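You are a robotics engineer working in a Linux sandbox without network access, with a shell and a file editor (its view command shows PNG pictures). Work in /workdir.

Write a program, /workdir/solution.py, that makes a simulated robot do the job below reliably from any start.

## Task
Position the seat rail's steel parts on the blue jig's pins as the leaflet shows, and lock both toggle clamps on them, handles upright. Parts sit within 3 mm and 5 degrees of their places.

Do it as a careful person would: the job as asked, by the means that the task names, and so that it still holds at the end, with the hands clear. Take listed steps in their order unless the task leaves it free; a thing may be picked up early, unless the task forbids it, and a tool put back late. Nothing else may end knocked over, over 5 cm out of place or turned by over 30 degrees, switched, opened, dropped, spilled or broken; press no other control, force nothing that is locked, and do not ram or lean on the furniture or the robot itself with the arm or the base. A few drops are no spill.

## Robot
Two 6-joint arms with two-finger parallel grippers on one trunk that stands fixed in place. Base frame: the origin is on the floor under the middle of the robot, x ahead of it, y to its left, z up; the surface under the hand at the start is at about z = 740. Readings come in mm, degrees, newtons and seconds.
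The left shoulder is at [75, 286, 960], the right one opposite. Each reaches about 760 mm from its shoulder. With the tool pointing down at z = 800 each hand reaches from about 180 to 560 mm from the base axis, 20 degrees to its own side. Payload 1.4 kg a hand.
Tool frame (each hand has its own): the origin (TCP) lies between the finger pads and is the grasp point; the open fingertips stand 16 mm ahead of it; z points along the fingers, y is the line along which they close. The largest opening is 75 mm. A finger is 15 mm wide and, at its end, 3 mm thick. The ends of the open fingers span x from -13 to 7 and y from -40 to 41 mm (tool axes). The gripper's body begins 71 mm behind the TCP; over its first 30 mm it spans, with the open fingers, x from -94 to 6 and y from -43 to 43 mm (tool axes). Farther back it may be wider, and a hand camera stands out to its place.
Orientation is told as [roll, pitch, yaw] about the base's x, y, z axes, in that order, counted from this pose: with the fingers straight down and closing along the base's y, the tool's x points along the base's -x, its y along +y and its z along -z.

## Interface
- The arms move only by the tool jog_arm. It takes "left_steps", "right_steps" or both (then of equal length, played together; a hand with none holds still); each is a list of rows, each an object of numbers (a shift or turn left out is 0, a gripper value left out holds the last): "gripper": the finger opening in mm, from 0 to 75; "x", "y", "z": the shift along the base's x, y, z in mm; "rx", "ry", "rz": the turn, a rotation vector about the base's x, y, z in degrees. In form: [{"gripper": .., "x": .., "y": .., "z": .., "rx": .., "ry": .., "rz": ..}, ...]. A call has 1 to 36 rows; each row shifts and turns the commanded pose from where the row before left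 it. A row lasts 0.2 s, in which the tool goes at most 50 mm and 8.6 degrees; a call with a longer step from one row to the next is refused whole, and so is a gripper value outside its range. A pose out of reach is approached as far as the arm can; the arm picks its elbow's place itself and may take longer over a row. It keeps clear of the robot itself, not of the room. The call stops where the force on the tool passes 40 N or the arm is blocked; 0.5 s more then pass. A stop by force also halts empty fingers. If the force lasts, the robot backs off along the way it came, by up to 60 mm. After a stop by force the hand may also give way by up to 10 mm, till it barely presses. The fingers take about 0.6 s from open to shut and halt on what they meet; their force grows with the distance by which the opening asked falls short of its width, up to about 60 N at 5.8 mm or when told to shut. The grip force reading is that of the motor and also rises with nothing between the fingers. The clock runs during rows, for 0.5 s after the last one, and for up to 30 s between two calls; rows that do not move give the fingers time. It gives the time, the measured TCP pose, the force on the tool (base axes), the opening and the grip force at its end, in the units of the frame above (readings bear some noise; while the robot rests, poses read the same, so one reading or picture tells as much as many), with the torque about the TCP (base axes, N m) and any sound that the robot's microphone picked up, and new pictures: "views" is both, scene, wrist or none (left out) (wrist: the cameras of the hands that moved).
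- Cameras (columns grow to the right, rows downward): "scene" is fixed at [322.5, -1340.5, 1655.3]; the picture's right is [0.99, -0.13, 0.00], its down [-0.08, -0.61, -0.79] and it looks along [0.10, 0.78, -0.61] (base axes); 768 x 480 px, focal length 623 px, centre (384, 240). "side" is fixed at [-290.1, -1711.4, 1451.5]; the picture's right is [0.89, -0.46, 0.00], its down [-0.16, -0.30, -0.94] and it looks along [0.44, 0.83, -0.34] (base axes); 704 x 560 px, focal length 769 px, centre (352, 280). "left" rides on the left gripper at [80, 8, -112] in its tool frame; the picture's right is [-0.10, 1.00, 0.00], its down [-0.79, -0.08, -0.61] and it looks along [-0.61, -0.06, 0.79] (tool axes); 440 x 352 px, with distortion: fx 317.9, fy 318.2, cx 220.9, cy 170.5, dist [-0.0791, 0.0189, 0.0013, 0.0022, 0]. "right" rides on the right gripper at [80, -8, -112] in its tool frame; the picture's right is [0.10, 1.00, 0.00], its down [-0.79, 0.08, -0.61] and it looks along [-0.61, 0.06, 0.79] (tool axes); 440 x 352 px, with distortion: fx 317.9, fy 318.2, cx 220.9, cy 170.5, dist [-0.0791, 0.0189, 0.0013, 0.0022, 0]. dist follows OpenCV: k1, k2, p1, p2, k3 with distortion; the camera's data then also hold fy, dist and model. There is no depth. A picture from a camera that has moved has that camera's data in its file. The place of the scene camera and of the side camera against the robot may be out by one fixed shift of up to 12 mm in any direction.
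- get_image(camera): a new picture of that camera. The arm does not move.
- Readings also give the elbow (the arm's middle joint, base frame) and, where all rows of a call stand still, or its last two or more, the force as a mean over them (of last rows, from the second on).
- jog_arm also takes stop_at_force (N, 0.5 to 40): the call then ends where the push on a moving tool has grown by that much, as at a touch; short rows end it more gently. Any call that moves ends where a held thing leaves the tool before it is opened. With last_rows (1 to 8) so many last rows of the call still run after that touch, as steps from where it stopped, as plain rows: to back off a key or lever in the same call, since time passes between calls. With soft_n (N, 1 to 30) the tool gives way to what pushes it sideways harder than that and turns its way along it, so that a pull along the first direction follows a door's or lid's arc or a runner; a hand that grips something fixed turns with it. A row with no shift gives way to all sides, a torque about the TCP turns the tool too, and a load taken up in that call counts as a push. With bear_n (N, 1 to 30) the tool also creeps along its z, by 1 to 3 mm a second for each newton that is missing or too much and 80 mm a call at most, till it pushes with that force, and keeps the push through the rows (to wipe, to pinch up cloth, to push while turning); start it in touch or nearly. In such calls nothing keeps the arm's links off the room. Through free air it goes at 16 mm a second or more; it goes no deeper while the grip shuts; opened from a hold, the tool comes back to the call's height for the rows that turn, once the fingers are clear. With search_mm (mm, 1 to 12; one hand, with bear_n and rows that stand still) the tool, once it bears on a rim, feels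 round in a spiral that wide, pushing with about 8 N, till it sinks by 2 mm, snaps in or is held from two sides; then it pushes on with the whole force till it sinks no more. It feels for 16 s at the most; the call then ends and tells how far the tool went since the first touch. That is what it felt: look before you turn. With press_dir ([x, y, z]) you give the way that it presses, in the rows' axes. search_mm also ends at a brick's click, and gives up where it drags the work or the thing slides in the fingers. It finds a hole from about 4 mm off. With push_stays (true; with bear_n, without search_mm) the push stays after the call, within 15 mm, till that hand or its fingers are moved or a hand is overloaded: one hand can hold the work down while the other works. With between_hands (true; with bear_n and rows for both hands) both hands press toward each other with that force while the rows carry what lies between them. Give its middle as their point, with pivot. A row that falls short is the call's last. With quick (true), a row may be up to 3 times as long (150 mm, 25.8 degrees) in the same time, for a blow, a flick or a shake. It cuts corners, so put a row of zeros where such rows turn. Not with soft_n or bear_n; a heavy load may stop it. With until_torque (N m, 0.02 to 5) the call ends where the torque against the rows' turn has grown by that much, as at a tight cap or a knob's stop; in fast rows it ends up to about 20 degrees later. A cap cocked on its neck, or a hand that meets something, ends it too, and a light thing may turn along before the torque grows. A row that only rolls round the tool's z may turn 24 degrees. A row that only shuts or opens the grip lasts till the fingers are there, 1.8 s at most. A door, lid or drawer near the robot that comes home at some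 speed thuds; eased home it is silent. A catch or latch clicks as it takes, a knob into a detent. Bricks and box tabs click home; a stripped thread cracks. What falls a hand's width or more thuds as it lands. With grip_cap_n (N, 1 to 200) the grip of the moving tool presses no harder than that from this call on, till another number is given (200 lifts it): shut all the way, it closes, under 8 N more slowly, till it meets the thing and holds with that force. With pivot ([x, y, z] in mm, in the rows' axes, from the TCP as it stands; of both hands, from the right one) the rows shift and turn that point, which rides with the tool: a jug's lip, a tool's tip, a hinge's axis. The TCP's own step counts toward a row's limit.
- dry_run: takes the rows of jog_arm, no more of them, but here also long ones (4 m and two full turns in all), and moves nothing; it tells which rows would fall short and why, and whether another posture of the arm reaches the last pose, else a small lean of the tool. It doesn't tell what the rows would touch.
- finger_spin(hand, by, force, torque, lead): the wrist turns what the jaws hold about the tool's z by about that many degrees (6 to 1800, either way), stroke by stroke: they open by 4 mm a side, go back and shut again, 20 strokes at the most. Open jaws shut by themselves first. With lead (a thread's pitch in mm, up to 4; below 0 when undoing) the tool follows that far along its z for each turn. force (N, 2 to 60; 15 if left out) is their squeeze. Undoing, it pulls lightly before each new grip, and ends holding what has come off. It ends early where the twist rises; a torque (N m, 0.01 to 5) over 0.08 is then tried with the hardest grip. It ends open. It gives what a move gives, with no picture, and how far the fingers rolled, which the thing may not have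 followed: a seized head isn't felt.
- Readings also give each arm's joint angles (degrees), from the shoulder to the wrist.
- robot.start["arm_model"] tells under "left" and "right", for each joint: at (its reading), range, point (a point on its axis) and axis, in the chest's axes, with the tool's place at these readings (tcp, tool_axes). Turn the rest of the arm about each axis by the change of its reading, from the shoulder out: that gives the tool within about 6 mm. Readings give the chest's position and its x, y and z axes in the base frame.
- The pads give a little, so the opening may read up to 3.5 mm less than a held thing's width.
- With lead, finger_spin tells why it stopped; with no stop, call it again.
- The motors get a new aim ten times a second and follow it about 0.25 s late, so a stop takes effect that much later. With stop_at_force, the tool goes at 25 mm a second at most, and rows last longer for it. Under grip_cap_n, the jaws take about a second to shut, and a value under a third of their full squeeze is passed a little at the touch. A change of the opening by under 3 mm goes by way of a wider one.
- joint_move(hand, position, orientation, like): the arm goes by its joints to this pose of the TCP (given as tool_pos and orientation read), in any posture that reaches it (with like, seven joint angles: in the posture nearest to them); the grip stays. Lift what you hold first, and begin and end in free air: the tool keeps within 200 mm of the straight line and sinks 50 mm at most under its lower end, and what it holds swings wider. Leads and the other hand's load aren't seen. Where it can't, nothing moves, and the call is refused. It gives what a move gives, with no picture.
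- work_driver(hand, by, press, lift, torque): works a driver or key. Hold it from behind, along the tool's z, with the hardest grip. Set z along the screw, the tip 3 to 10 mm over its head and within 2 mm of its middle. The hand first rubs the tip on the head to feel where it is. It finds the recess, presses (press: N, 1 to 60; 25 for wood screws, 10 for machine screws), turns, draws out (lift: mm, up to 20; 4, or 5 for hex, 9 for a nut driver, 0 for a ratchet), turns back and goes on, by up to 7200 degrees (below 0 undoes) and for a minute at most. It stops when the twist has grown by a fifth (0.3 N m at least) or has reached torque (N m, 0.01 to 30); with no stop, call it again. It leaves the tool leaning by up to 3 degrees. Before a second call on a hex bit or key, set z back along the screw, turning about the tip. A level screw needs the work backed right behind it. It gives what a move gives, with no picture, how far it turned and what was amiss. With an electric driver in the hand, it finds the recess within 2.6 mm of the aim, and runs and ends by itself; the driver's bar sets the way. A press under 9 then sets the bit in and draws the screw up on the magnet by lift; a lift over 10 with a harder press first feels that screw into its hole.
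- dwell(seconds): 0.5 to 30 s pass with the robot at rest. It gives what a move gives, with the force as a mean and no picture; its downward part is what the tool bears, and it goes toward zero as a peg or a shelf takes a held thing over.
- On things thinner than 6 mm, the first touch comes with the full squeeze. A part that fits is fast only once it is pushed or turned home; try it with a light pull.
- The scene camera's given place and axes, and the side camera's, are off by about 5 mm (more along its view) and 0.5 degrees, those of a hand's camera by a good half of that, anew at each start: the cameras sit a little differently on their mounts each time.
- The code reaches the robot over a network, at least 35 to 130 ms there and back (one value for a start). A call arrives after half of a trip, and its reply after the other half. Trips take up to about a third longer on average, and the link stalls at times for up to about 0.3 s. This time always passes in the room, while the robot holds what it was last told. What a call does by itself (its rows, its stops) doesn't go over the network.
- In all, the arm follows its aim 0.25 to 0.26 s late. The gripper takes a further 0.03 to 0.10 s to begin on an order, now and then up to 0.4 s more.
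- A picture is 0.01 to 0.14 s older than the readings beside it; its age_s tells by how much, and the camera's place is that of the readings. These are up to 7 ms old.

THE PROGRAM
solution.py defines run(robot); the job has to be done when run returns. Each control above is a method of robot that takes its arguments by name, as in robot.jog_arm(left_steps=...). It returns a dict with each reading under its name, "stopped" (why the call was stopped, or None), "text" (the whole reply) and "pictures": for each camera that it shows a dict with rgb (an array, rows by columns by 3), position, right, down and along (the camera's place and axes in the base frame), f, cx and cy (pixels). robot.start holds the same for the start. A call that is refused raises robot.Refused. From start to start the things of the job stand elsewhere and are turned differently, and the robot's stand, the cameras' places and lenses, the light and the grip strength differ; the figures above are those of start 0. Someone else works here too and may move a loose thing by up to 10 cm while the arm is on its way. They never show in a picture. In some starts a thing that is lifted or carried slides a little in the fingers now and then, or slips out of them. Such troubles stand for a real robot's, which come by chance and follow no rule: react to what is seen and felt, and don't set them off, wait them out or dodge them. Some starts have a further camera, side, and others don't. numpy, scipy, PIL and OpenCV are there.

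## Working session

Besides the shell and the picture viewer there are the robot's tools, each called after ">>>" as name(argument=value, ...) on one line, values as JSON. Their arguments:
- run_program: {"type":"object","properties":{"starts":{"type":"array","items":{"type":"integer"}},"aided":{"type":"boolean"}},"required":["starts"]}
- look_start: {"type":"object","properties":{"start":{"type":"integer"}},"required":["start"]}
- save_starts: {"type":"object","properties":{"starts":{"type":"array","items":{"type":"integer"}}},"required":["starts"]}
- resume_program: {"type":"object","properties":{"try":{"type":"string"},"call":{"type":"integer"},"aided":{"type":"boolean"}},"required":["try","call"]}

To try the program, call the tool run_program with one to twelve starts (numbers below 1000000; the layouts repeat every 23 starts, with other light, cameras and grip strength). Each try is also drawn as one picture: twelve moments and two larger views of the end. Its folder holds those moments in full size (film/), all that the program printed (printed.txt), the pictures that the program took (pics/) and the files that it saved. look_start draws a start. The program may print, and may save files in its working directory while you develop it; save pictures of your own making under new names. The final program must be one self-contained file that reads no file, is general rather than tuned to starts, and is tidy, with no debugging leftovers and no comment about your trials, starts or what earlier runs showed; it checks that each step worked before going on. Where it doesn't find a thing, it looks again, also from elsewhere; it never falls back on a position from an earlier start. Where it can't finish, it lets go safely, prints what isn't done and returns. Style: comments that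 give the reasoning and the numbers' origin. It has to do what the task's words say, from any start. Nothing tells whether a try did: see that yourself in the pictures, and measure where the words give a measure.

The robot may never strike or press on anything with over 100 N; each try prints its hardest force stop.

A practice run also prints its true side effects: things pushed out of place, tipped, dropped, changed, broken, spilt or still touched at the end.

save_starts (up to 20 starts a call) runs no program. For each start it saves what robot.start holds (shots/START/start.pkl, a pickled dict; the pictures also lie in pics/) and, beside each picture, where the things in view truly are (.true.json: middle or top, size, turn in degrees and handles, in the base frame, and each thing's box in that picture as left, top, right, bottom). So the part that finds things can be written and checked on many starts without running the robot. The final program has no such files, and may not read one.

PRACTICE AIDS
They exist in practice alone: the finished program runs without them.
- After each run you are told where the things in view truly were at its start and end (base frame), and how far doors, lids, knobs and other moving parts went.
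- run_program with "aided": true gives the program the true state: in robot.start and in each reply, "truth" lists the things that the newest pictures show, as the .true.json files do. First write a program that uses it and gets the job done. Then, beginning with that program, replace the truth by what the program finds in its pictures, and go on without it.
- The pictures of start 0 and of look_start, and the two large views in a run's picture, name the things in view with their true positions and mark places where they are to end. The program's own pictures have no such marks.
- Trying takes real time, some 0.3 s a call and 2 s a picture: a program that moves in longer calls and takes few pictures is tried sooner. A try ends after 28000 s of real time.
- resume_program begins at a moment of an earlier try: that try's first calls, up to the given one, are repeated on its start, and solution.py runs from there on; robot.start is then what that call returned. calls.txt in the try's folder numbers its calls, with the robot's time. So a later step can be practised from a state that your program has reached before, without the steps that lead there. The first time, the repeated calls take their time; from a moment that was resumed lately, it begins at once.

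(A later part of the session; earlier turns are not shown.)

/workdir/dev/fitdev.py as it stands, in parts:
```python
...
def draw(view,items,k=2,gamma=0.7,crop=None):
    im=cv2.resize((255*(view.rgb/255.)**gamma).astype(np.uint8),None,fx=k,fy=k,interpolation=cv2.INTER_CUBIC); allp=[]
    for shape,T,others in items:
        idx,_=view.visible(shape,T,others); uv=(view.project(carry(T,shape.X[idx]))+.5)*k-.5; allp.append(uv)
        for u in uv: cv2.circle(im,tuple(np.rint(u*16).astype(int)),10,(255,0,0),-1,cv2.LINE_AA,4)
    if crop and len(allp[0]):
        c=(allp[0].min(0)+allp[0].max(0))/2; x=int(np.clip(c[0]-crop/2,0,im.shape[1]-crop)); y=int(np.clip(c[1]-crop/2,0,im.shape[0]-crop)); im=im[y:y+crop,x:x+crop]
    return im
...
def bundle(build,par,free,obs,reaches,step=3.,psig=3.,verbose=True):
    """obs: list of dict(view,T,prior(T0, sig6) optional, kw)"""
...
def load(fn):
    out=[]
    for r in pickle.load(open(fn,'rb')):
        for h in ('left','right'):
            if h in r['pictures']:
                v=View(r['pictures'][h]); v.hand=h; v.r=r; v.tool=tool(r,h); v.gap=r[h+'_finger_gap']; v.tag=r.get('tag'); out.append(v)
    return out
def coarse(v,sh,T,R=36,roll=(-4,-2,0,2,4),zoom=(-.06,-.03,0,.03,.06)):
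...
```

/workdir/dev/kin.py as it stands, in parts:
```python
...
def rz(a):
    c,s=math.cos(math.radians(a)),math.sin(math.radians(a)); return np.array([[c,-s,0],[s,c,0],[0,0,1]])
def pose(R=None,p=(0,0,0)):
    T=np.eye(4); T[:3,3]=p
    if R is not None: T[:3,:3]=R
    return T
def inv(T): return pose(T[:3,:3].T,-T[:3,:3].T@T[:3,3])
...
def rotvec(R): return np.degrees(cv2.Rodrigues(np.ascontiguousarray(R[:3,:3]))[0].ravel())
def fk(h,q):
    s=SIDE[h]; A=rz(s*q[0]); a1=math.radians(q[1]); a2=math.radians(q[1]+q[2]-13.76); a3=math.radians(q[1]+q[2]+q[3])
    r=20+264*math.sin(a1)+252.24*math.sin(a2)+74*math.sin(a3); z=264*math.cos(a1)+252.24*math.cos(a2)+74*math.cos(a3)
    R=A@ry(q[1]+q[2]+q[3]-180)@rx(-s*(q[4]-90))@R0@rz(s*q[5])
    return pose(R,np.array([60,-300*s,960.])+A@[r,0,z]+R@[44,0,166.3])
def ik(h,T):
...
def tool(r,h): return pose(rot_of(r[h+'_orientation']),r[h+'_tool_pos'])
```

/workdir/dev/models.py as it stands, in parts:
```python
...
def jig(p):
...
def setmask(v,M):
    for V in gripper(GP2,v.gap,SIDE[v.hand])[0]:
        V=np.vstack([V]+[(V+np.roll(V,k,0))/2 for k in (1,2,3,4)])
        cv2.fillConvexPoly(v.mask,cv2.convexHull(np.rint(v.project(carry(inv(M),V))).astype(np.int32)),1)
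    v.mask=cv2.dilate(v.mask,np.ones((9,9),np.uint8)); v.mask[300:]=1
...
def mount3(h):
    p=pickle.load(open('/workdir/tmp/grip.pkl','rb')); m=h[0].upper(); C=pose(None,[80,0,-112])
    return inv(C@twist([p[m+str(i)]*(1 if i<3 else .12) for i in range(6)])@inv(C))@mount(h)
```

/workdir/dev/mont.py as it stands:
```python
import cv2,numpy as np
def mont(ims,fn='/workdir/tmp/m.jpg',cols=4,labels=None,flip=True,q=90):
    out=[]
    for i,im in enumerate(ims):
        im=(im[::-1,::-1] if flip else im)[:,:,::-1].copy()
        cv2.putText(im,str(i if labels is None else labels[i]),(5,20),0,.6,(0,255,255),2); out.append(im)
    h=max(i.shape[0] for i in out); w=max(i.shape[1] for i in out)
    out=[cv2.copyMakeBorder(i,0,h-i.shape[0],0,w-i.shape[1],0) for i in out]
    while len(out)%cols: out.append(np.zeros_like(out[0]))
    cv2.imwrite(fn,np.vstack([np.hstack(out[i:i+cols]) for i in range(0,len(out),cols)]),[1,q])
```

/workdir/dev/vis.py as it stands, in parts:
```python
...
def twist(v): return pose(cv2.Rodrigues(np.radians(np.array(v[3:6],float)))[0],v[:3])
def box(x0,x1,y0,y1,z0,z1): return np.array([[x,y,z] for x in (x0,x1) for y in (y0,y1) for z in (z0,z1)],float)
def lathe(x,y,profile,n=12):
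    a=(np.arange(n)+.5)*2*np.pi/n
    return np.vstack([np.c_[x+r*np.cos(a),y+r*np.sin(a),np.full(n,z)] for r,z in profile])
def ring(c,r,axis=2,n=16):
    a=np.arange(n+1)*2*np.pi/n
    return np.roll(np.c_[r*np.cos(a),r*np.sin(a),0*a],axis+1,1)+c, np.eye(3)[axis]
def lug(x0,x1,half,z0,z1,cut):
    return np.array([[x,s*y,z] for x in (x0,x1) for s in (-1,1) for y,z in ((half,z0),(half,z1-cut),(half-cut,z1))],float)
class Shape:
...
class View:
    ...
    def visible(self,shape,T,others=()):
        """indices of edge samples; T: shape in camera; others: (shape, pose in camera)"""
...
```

View /workdir/tmp/m.jpg

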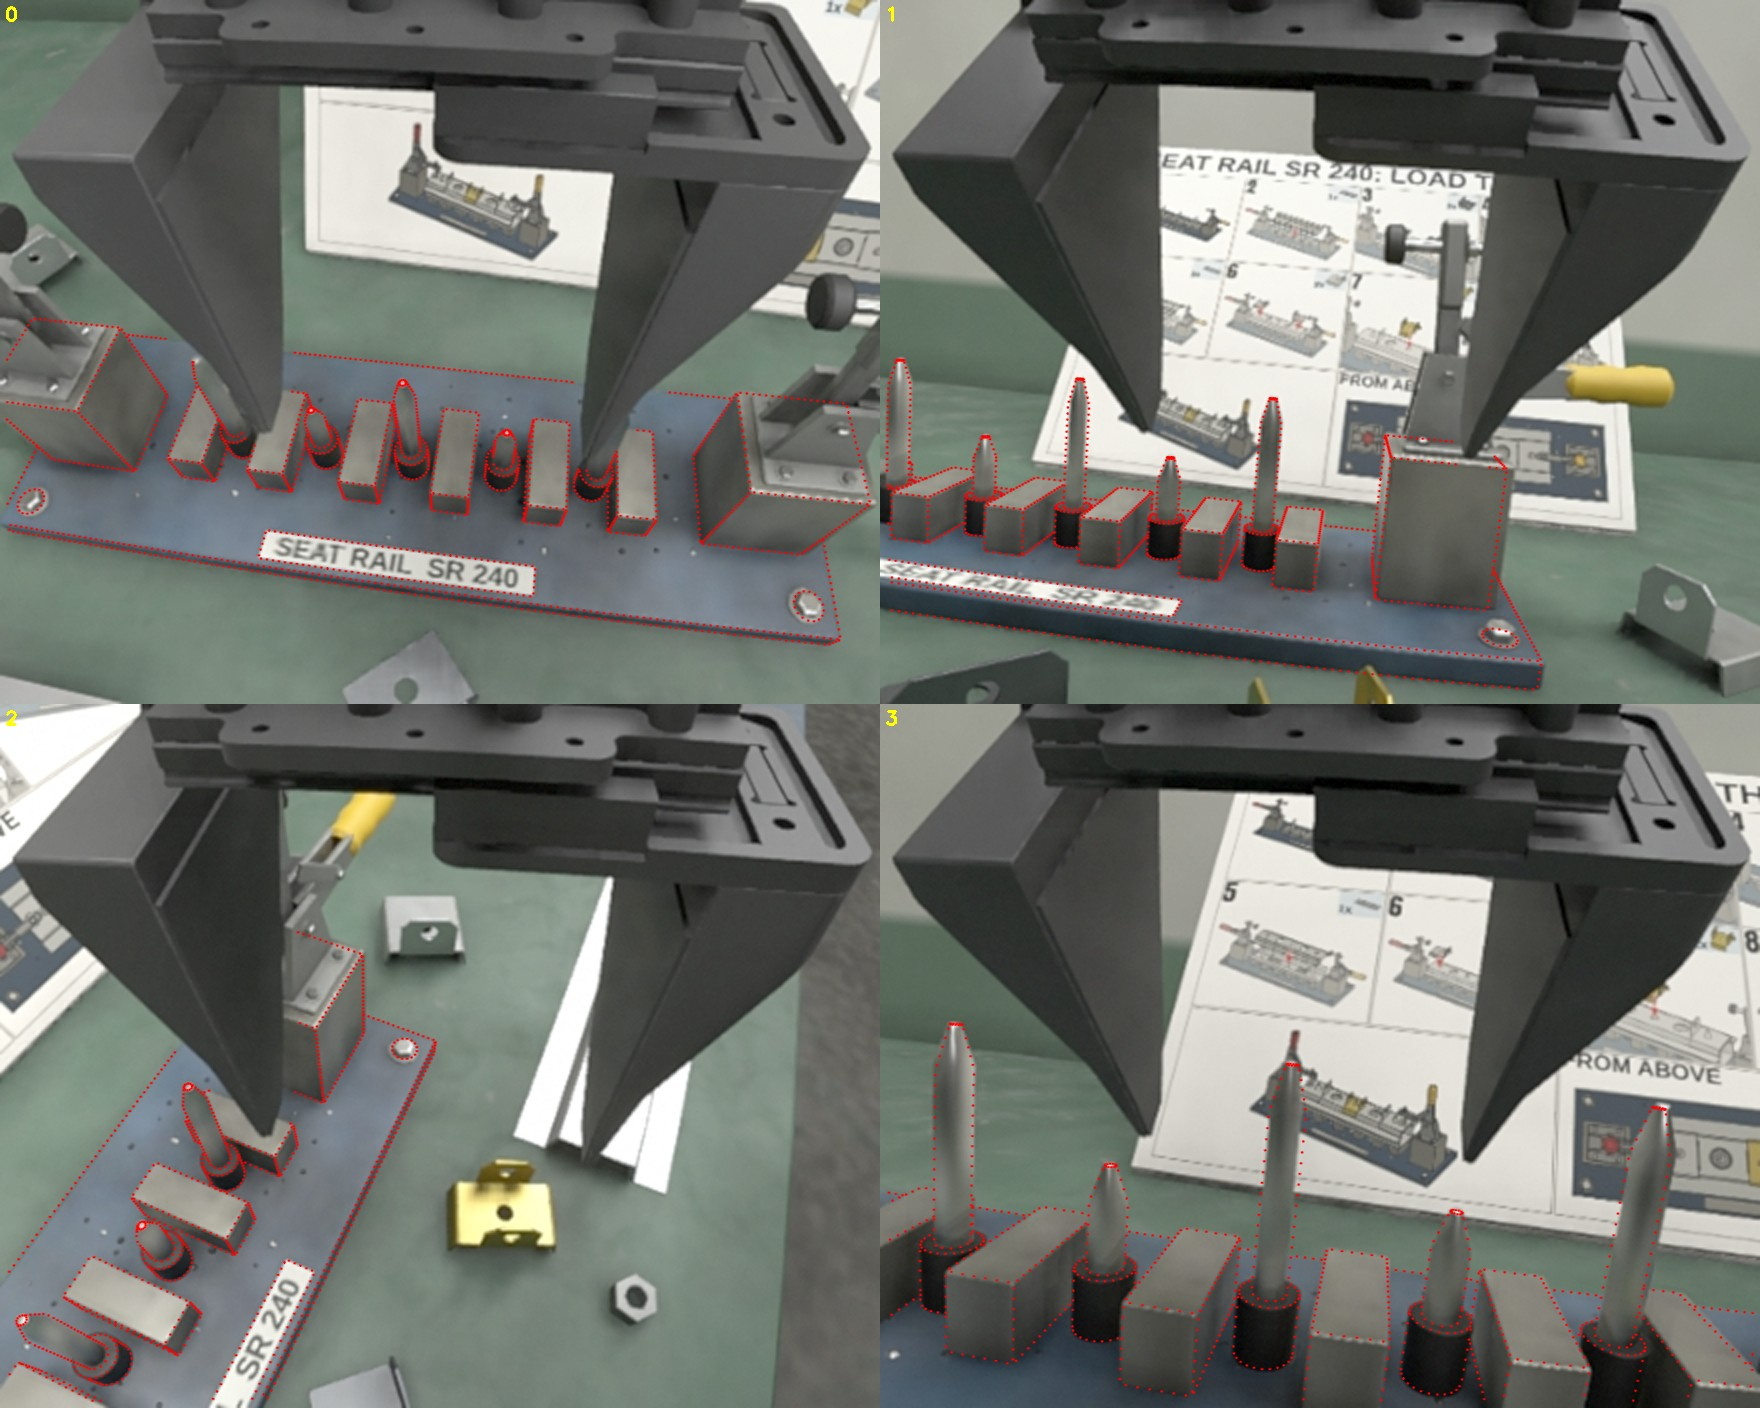

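```bash
cd /workdir; cat > tmp/k.py <<'E'
exec(open('/workdir/dev/fitdev.py').read()); exec(open('/workdir/dev/models.py').read())
p,obs=pickle.load(open('tmp/jig.pkl','rb')); J=pose(None,[482,-200,740.4])
for o in obs:
    v=o['view']; Tt=J@inv(o['T'])@inv(mount3(v.hand)); q=ik(v.hand,v.tool); qt=ik(v.hand,Tt)
    print(q.round(0),qt-q,Tt[:3,3]-v.tool[:3,3],rotvec(Tt@inv(v.tool)),round(o['q'],2))
E
python3 tmp/k.py
```

```text
[11. 28. 64. 85. 90. 10.] [-0.69  4.23 -6.45  5.65 -1.08 -2.95] [ 0.6  -3.46  1.97] [0.34 3.52 2.29] 0.77
[11. 31. 61. 85. 90. 11.] [-0.53  4.34 -6.76  5.8  -1.14 -2.85] [ 0.21 -2.3   1.61] [0.37 3.47 2.37] 0.78
[11. 32. 76. 72. 90. 11.] [-0.57  3.64 -5.82  6.02 -1.09 -2.92] [-1.34 -3.05  3.75] [0.42 3.95 2.32] 0.8
[11. 27. 95. 51. 91. 11.] [-0.75  3.02 -4.18  5.8  -1.15 -2.94] [-5.32 -4.71  0.45] [0.03 4.75 2.26] 0.73
[ 14.   9. 122.  23.  96.  12.] [-0.94  2.65 -2.66  4.   -1.37 -3.12] [-3.88 -5.17 -6.36] [-1.02  4.15  2.46] 0.72
[ 19.  -4. 150. -10. 103.  12.] [-1.3   3.36 -2.58  3.84 -1.75 -3.33] [ -2.53  -5.75 -12.58] [-2.49  4.78  2.29] 0.69
[ 24. -14. 161. -13. 107.  15.] [-0.14  3.77 -3.25  4.62 -0.02 -2.  ] [-2.06 -3.12 -9.76] [-3.5   4.71  1.25] 0.52
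[ -3. -23. 163. -12.  89.  -1.] [ 0.68  4.3  -2.17  2.06  0.18 -1.61] [ -0.97   1.61 -11.62] [-1.12  4.23  1.59] 0.65
[-22. -10. 119.  38.  77. -20.] [ 0.81  1.39 -1.44  2.81 -0.83 -1.21] [-2.05  7.35 -2.79] [1.01 2.26 2.25] 0.69
[-15.  31.  63.  82.  89. -15.] [-0.03  3.84 -5.85  5.02 -1.87 -2.26] [1.83 3.21 0.45] [2.46 2.37 2.29] 0.76
[-3. 21. 77. 83. 90. 54.] [-0.34  3.72 -5.03  5.05 -1.41 -2.89] [-1.81  0.82  2.54] [1.75 3.59 2.48] 0.8
[-4. 19. 98. 65. 90. 74.] [ 0.07  3.27 -4.19  4.84 -1.31 -2.85] [-3.16  3.72  1.93] [1.77 3.79 2.81] 0.8
[  6.  19. 101.  60.  90.  84.] [-0.47  2.95 -4.03  4.79 -1.11 -3.3 ] [-3.63 -0.28  1.55] [0.84 3.78 2.8 ] 0.83
[11. 26. 68. 84. 90. 14.] [-0.82  4.23 -6.37  5.64 -1.05 -2.26] [ 1.27 -3.44  2.93] [0.37 3.62 1.45] 0.77
[ 23.  26.  89.  67.  90. -55.] [-1.21  3.65 -5.14  5.68 -0.8  -2.88] [ 2.1  -5.94  0.92] [-0.68  4.23  1.62] 0.76
[ 23.  25.  72.  82.  90. -56.] [-0.73  3.54 -5.06  4.79 -0.39 -2.63] [ 2.91 -3.71  0.48] [-0.9   3.15  1.9 ] 0.68
[ 35.   2. 106.  48. 105.  29.] [-1.43  2.12 -1.38  2.95 -1.37 -4.53] [ -2.2  -10.66  -7.68] [-3.09  3.76  3.14] 0.7
[12. 49. 60. 65. 91. 12.] [-0.74  4.09 -7.38  6.92 -1.07 -2.92] [-1.78 -5.39  1.67] [0.13 3.74 2.23] 0.81
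[ 7. 50. 60. 68. 91.  7.] [-0.6   4.29 -7.97  7.13 -1.01 -2.66] [-0.79 -3.76  3.26] [0.65 3.54 2.05] 0.79
[18. 51. 59. 65. 91. 17.] [-0.64  4.22 -7.53  7.14 -0.95 -3.16] [-2.31 -5.58  1.15] [-0.4   3.9   2.56] 0.78
[ 14.  29. 100.  23.  96.  13.] [-0.41  2.   -2.4   3.67 -1.   -2.87] [-4.44 -3.63 -6.98] [-1.22  3.37  2.59] 0.69
[ 18.  17. 132. -15. 103.  12.] [-0.56  2.3  -2.31  3.86 -0.31 -2.55] [ -2.29  -6.03 -12.53] [-2.78  3.75  1.42] 0.6
[ 25.  11. 158. -44. 110.  13.] [-1.9   2.45 -2.64  4.13 -2.42 -3.86] [  1.94  -7.31 -14.27] [-3.46  4.15  2.21] 0.71
[  3.   4. 149. -22.  93.   2.] [ 0.4   2.3  -2.72  4.81  0.2  -1.9 ] [ -3.04   0.28 -10.78] [-1.74  4.4   1.54] 0.64
[  7.  41.  55.  83.  71. -99.] [ -0.63   5.98 -10.69   8.39  -0.79  -2.97] [ 3.21 -1.88  1.48] [0.56 2.76 2.14] 0.79
[-14.  13. 123.  24.  95.  18.] [ 0.62  2.31 -2.7   3.96 -1.53 -1.73] [-2.56  7.65 -3.47] [1.73 3.37 2.74] 0.68
[-16.  16. 120.  29.  76. -41.] [ 0.52  2.44 -2.63  3.36 -1.67 -1.77] [ 0.46  7.13 -3.51] [1.94 2.26 2.57] 0.65
[ -17.   24.  108.   54.   71. -104.] [-1.92  1.33 -2.7   3.76 -1.83 -4.28] [ 0.31 -5.4   3.99] [2.45 0.17 1.86] 0.46
[-21.   3. 142.   3.  67. -43.] [ 1.12  3.03 -2.85  3.57 -0.84 -1.25] [ 1.36  8.07 -7.13] [1.3  2.99 2.54] 0.64
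```

```bash
cd /workdir; cat > tmp/k.py <<'E'
exec(open('/workdir/dev/fitdev.py').read()); exec(open('/workdir/dev/models.py').read())
from scipy.optimize import least_squares
p,obs=pickle.load(open('tmp/jig.pkl','rb')); J=pose(None,[482,-200,740.4])
obs=[o for o in obs if o['q']>.55]
D=[(ik('right',o['view'].tool),J@inv(o['T'])@inv(mount3('right'))) for o in obs]
def grav(q):
    a1,a2,a3=np.radians([q[1],q[1]+q[2]-13.76,q[1]+q[2]+q[3]]); c=math.sin(math.radians(q[4]))
    t3=0.12*math.sin(a3); t2=t3+0.35*math.sin(a2); t1=t2+0.7*math.sin(a1)
    return np.array([0,t1,t2,t3*8,math.cos(math.radians(q[4]))*math.cos(a3),0])
def model(x,q):
    return twist(x[18:24])@fk('right',q+x[:6]+x[6:12]*grav(q)+x[24:30]*(q-[0,30,90,50,90,0])/100)@twist(x[12:18])
def res(x,sel):
    xx=np.zeros(30); xx[sel]=x; out=[]
    for q,T in D:
        F=model(xx,q); out.append(np.r_[F[:3,3]-T[:3,3],rotvec(F@inv(T))*3])
    return np.r_[np.ravel(out),x*.03]
for name,sel in (('off',range(6)),('off+grav',range(12)),('off+tool',list(range(6))+list(range(12,18))),('off+grav+tool',range(18)),('+base',range(24)),('all',range(30))):
    sel=list(sel); r=least_squares(res,np.zeros(len(sel)),args=(sel,)); e=r.fun[:-len(sel)].reshape(-1,6)/[1,1,1,3,3,3]
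    print(name,e.std(0),'\n   ',r.x)
    if name=='off+grav+tool': print(e)
E
python3 tmp/k.py
```

```text
off [3.3  4.07 3.74 0.39 0.46 0.4 ] 
    [-0.56  2.26 -2.76  3.91 -1.26 -2.82]
off+grav [2.44 3.53 1.57 0.51 0.68 0.44] 
    [-0.51  3.94 -3.66  3.84 -1.19 -2.75  0.   -2.3   1.1   1.52  3.37  0.  ]
off+tool [2.21 4.17 4.07 0.42 0.47 0.41] 
    [-0.63  2.35 -2.32  3.3  -1.49 -1.77 -0.94 -0.85 -2.71  0.3   0.37 -1.11]
off+grav+tool [2.02 3.59 1.61 0.46 0.61 0.5 ] 
    [-0.49  4.65 -3.43  3.1  -1.12 -1.85  0.   -3.01  1.84  0.18  4.99 -0.    0.55 -0.57 -3.81 -0.06  0.61 -0.89]
[[-3.09  1.2  -1.26  0.19  0.11  0.01]
 [-3.09 -0.14 -1.06  0.14  0.08 -0.05]
 [-0.92  0.78 -2.39  0.27 -0.41 -0.08]
 [ 3.04  2.27 -0.62  0.24 -1.04  0.07]
 [ 0.87  1.74  1.29 -0.4   0.11 -0.16]
 [-0.41  1.79  3.24 -0.53 -0.13 -0.55]
 [-3.81 -2.47  2.55  0.17  1.21  0.62]
 [ 0.46 -6.46 -2.39  0.76  1.53  0.64]
 [-4.75 -4.38 -0.18 -0.65  0.56  0.05]
 [-0.47 -1.09 -1.17  0.22 -0.26 -0.3 ]
 [ 1.1  -3.28 -0.79  0.35 -0.58 -0.7 ]
 [ 1.18  0.58 -1.49  0.63 -0.38 -0.6 ]
 [-3.34  1.39 -1.89  0.25  0.11  0.82]
 [-1.56  4.71 -1.17  0.18 -0.82  0.6 ]
 [-2.67  2.29 -1.3   0.21  0.21  0.35]
 [ 1.38  5.65  3.36 -0.47 -0.07 -1.2 ]
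 [-2.3   1.83 -0.22  0.29 -0.68  0.1 ]
 [-3.08  0.76 -1.14  0.23 -0.55  0.2 ]
 [-1.61  1.61  0.51  0.59 -0.84 -0.25]
 [ 1.26 -0.73  1.81 -0.16  0.19 -0.32]
 [ 0.53  1.78  1.41  0.04  0.23  0.26]
 [-2.44  3.82  0.81 -0.31 -0.11 -1.02]
 [ 0.52 -2.5  -0.66  0.27  0.2   0.56]
 [-4.72  4.52 -1.63  1.47 -0.99 -0.17]
 [-1.57 -8.9  -0.32 -0.67  0.74 -0.33]
 [-1.31 -5.84  0.83  0.15  0.4   0.09]
 [-2.46 -5.55  1.83  0.59 -0.28  0.48]]
+base [1.21 0.89 1.25 0.22 0.4  0.42] 
    [-7.31  0.97  0.93  3.24 -1.47 -1.8   0.    0.32 -0.47  0.93 -1.23 -0.    0.27 -1.18 -1.25  0.25 -0.14 -0.75  6.05 -9.25 -3.42 -0.1  -1.54  7.  ]
all [1.06 0.88 1.26 0.2  0.36 0.39] 
    [-6.62  1.73 -1.13  4.09 -1.43 -1.62  0.   -0.66  3.5  -1.62 -2.07 -0.    0.12 -1.29 -3.53  0.19  0.02 -0.87  5.58 -9.04 -7.07 -0.11 -1.43  6.41 -0.74  0.98  0.04 -1.92
  1.9  -0.34]
```

```bash
cd /workdir; cat >> dev/models.py <<'E'
CP=dict(L=120.,W=42.,w=26.,t=1.5,h=26.,r0=6.,r1=6.,r2=5.2,p1=45.,p2=90.)
def channel(p):
    L,W,w,t,h=(p[k] for k in 'L W w t h'.split())
    S=[box(-w,w,-L,L,0,t)]
    for s in (-1,1): S+=[box(s*(w-t),s*w,-L,L,t,h-t),box(s*(w-t),s*W,-L,L,h-t,h)]
    return S,[ring([0,y,t],p[r]) for y,r in ((0,'r0'),(p['p1'],'r1'),(-p['p1'],'r1'),(p['p2'],'r2'),(-p['p2'],'r2'))]
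PP=dict(L=120.,W=42.,w=23.,t=1.5,h=16.,r0=6.,r1=13.,r2=5.2,p1=45.,p2=90.)
def panel(p):
    L,W,w,t,h=(p[k] for k in 'L W w t h'.split())
    S=[box(-w,w,-L,L,h-t,h)]
    for s in (-1,1): S+=[box(s*(w-t),s*w,-L,L,t,h-t),box(s*(w-t),s*W,-L,L,0,t)]
    return S,[ring([0,y,h],p[r]) for y,r in ((0,'r0'),(p['p1'],'r1'),(-p['p1'],'r1'),(p['p2'],'r2'),(-p['p2'],'r2'))]
def wall(y0,y1,*a): return lug(y0,y1,*a)[:,[1,0,2]]
BP=dict(w=24.5,y0=-17.,y1=18.,t=2.,tb=1.5,h=23.,cut=4.,r=6.,hz=13.,hr=5.)
def bulkhead(p):
    return [box(-p['w'],p['w'],p['y0'],p['y1'],0,p['tb']),wall(p['y1'],p['y1']+p['t'],p['w'],0,p['h'],p['cut'])],[ring([0,0,p['tb']],p['r']),ring([0,p['y1']+p['t'],p['hz']],p['hr'],1),(ring([0,p['y1'],p['hz']],p['hr'],1)[0],np.array([0,-1.,0]))]
SP=dict(w=26.,y0=-20.,y1=30.,t=2.,z=13.,lw=18.,h=39.,cut=6.,r=5.2,hz=28.,hr=5.,ly=-21.,lz=11.)
def seat(p):
    S=[box(-p['w'],p['w'],p['y0'],p['y1'],p['z']-p['t'],p['z']),wall(p['ly'],p['ly']+p['t'],p['lw'],p['lz'],p['h'],p['cut'])]
    S+=[box(s*(p['w']-p['t']),s*p['w'],p['y0'],p['y1'],0,p['z']-p['t']) for s in (-1,1)]
    return S,[ring([0,0,p['z']],p['r']),ring([0,p['ly']+p['t'],p['hz']],p['hr'],1),(ring([0,p['ly'],p['hz']],p['hr'],1)[0],np.array([0,-1.,0]))]
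TP=dict(w=26.,y1=15.,t=2.,z=13.,lw=15.,h=35.,cut=6.,r=5.2,hz=25.,hr=4.5,ly=16.5,lz=11.)
def belt(p):
    S=[box(-p['w'],p['w'],-p['y1'],p['y1'],p['z']-p['t'],p['z'])]; C=[ring([0,0,p['z']],p['r'])]
    for s in (-1,1):
        S+=[box(s*(p['w']-p['t']),s*p['w'],-p['y1'],p['y1'],0,p['z']-p['t']),wall(s*p['ly'],s*(p['ly']-p['t']),p['lw'],p['lz'],p['h'],p['cut'])]
        C+=[(ring([0,s*y,p['hz']],p['hr'],1)[0],np.array([0,n*s,0.])) for y,n in ((p['ly'],1),(p['ly']-p['t'],-1))]
    return S,C
NP=dict(R=11.,h=10.,r=5.5)
def nut(p): return [lathe(0,0,[(p['R'],0),(p['R'],p['h'])],6)],[ring([0,0,p['h']],p['r'])]
E
cat > tmp/p.py <<'E'
exec(open('/workdir/dev/fitdev.py').read()); exec(open('/workdir/dev/models.py').read())
v5=load('runs/005_start3/log.pkl'); v7=load('runs/007_start3/log.pkl')
vs=v5+v7[12:]
for v in vs: setmask(v,mount3(v.hand))
x=np.array([-0.56,2.26,-2.76,3.91,-1.26,-2.82])
def cam(v): return (fk('right',ik('right',v.tool)+x) if v.hand=='right' else v.tool)@mount3(v.hand)
things={'channel':(channel,CP,[(313,16,-91,0)],'W w t h r0 r1 r2 p1 p2'),'panel':(panel,PP,[(319,-491,-91,0)],'W w t h r0 r1 r2 p1 p2'),'bulkhead':(bulkhead,BP,[(376,-215,-139,1),(266,-196,35,1)],'y0 y1 t h cut r hz hr'),'seat':(seat,SP,[(596,82,61,4),(460,-486,-63,4)],'y0 y1 t z lw h cut r hz hr ly lz'),'belt':(belt,TP,[(355,-324,-69,0)],'y1 t z lw h cut r hz hr ly lz'),'nut':(nut,NP,[(285,-310,-166,0),(400,31,-17,0)],'h r')}
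res={}; ims=[]
for name in sys.argv[1:]:
    b,p,places,fr=things[name]; sh=Shape(*b(p),step=2); obs=[]; far=330 if name in('channel','panel') else 240
    for X,Y,yaw,oy in places:
        for v in vs:
            cands=[]
            for flip in ((0,180) if name in('seat','bulkhead') else (0,)):
                T=inv(cam(v))@pose(rz(yaw-90+flip),[X,Y,740])@pose(None,[0,-oy,0])
                k,_=v.visible(sh,T); m=v.mask.copy(); sz=v.size
                if np.linalg.norm(T[:3,3])>far or len(k)<(150 if far>300 else 0.3*len(sh.X)): continue
                o=dict(view=v,T=coarse(v,sh,T,R=30 if v.hand=='left' else 16,roll=(-6,-3,0,3,6)),flip=flip); o['prior']=(o['T'],[9,9,9,2,2,4])
                bundle(b,p,[],[o],[4,3,2],step=2,verbose=False); cands.append(o)
            if cands: obs.append(max(cands,key=lambda o:o.get('q',0)))
    obs=[o for o in obs if o.get('q',0)>.4]
    p=bundle(b,p,fr.split(),obs,[4,4,3,3,3,2,2,2],step=1.5,verbose=False,psig=1.5)
    obs=[o for o in obs if o['q']>.55]
    p=bundle(b,p,fr.split(),obs,[2,2,2,1.5,1.5,1.5,1.5],step=1.5,psig=1.5)
    print(name,len(obs),np.array([o['q'] for o in obs]),[o['flip'] for o in obs])
    sh=Shape(*b(p),step=2); obs.sort(key=lambda o:np.linalg.norm(o['T'][:3,3]))
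    ims+=[draw(o['view'],[(sh,o['T'],())],k=4 if far<300 else 2,crop=440) for o in obs[:4]]
mont(ims)
E
time python3 tmp/p.py channel panel bulkhead
```

```text
rms 0.17 W=42.34(0.04), w=25.37(0.03), t=0.04(0.03), h=24.15(0.10), r0=6.71(0.06), r1=6.77(0.05), r2=4.84(0.06), p1=44.92(0.07), p2=89.93(0.08)
channel 5 [0.54 0.35 0.58 0.52 0.52] [0, 0, 0, 0, 0]
rms 0.14 W=42.32(0.17), w=23.13(0.10), t=-0.04(0.03), h=14.67(0.12), r0=6.41(0.34), r1=13.47(0.15), r2=4.54(0.07), p1=45.57(0.28), p2=90.49(0.18)
panel 7 [0.69 0.61 0.53 0.56 0.35 0.4  0.4 ] [0, 0, 0, 0, 0, 0, 0]
rms 0.16 y0=-15.93(0.14), y1=19.23(0.15), t=1.64(0.09), h=21.11(0.18), cut=4.70(0.17), r=5.49(0.08), hz=12.69(0.16), hr=4.80(0.09)
bulkhead 5 [0.75 0.74 0.73 0.81 0.8 ] [0, 0, 0, 0, 0]
real	0m20.312s
user	0m22.090s
sys	0m1.477s
```

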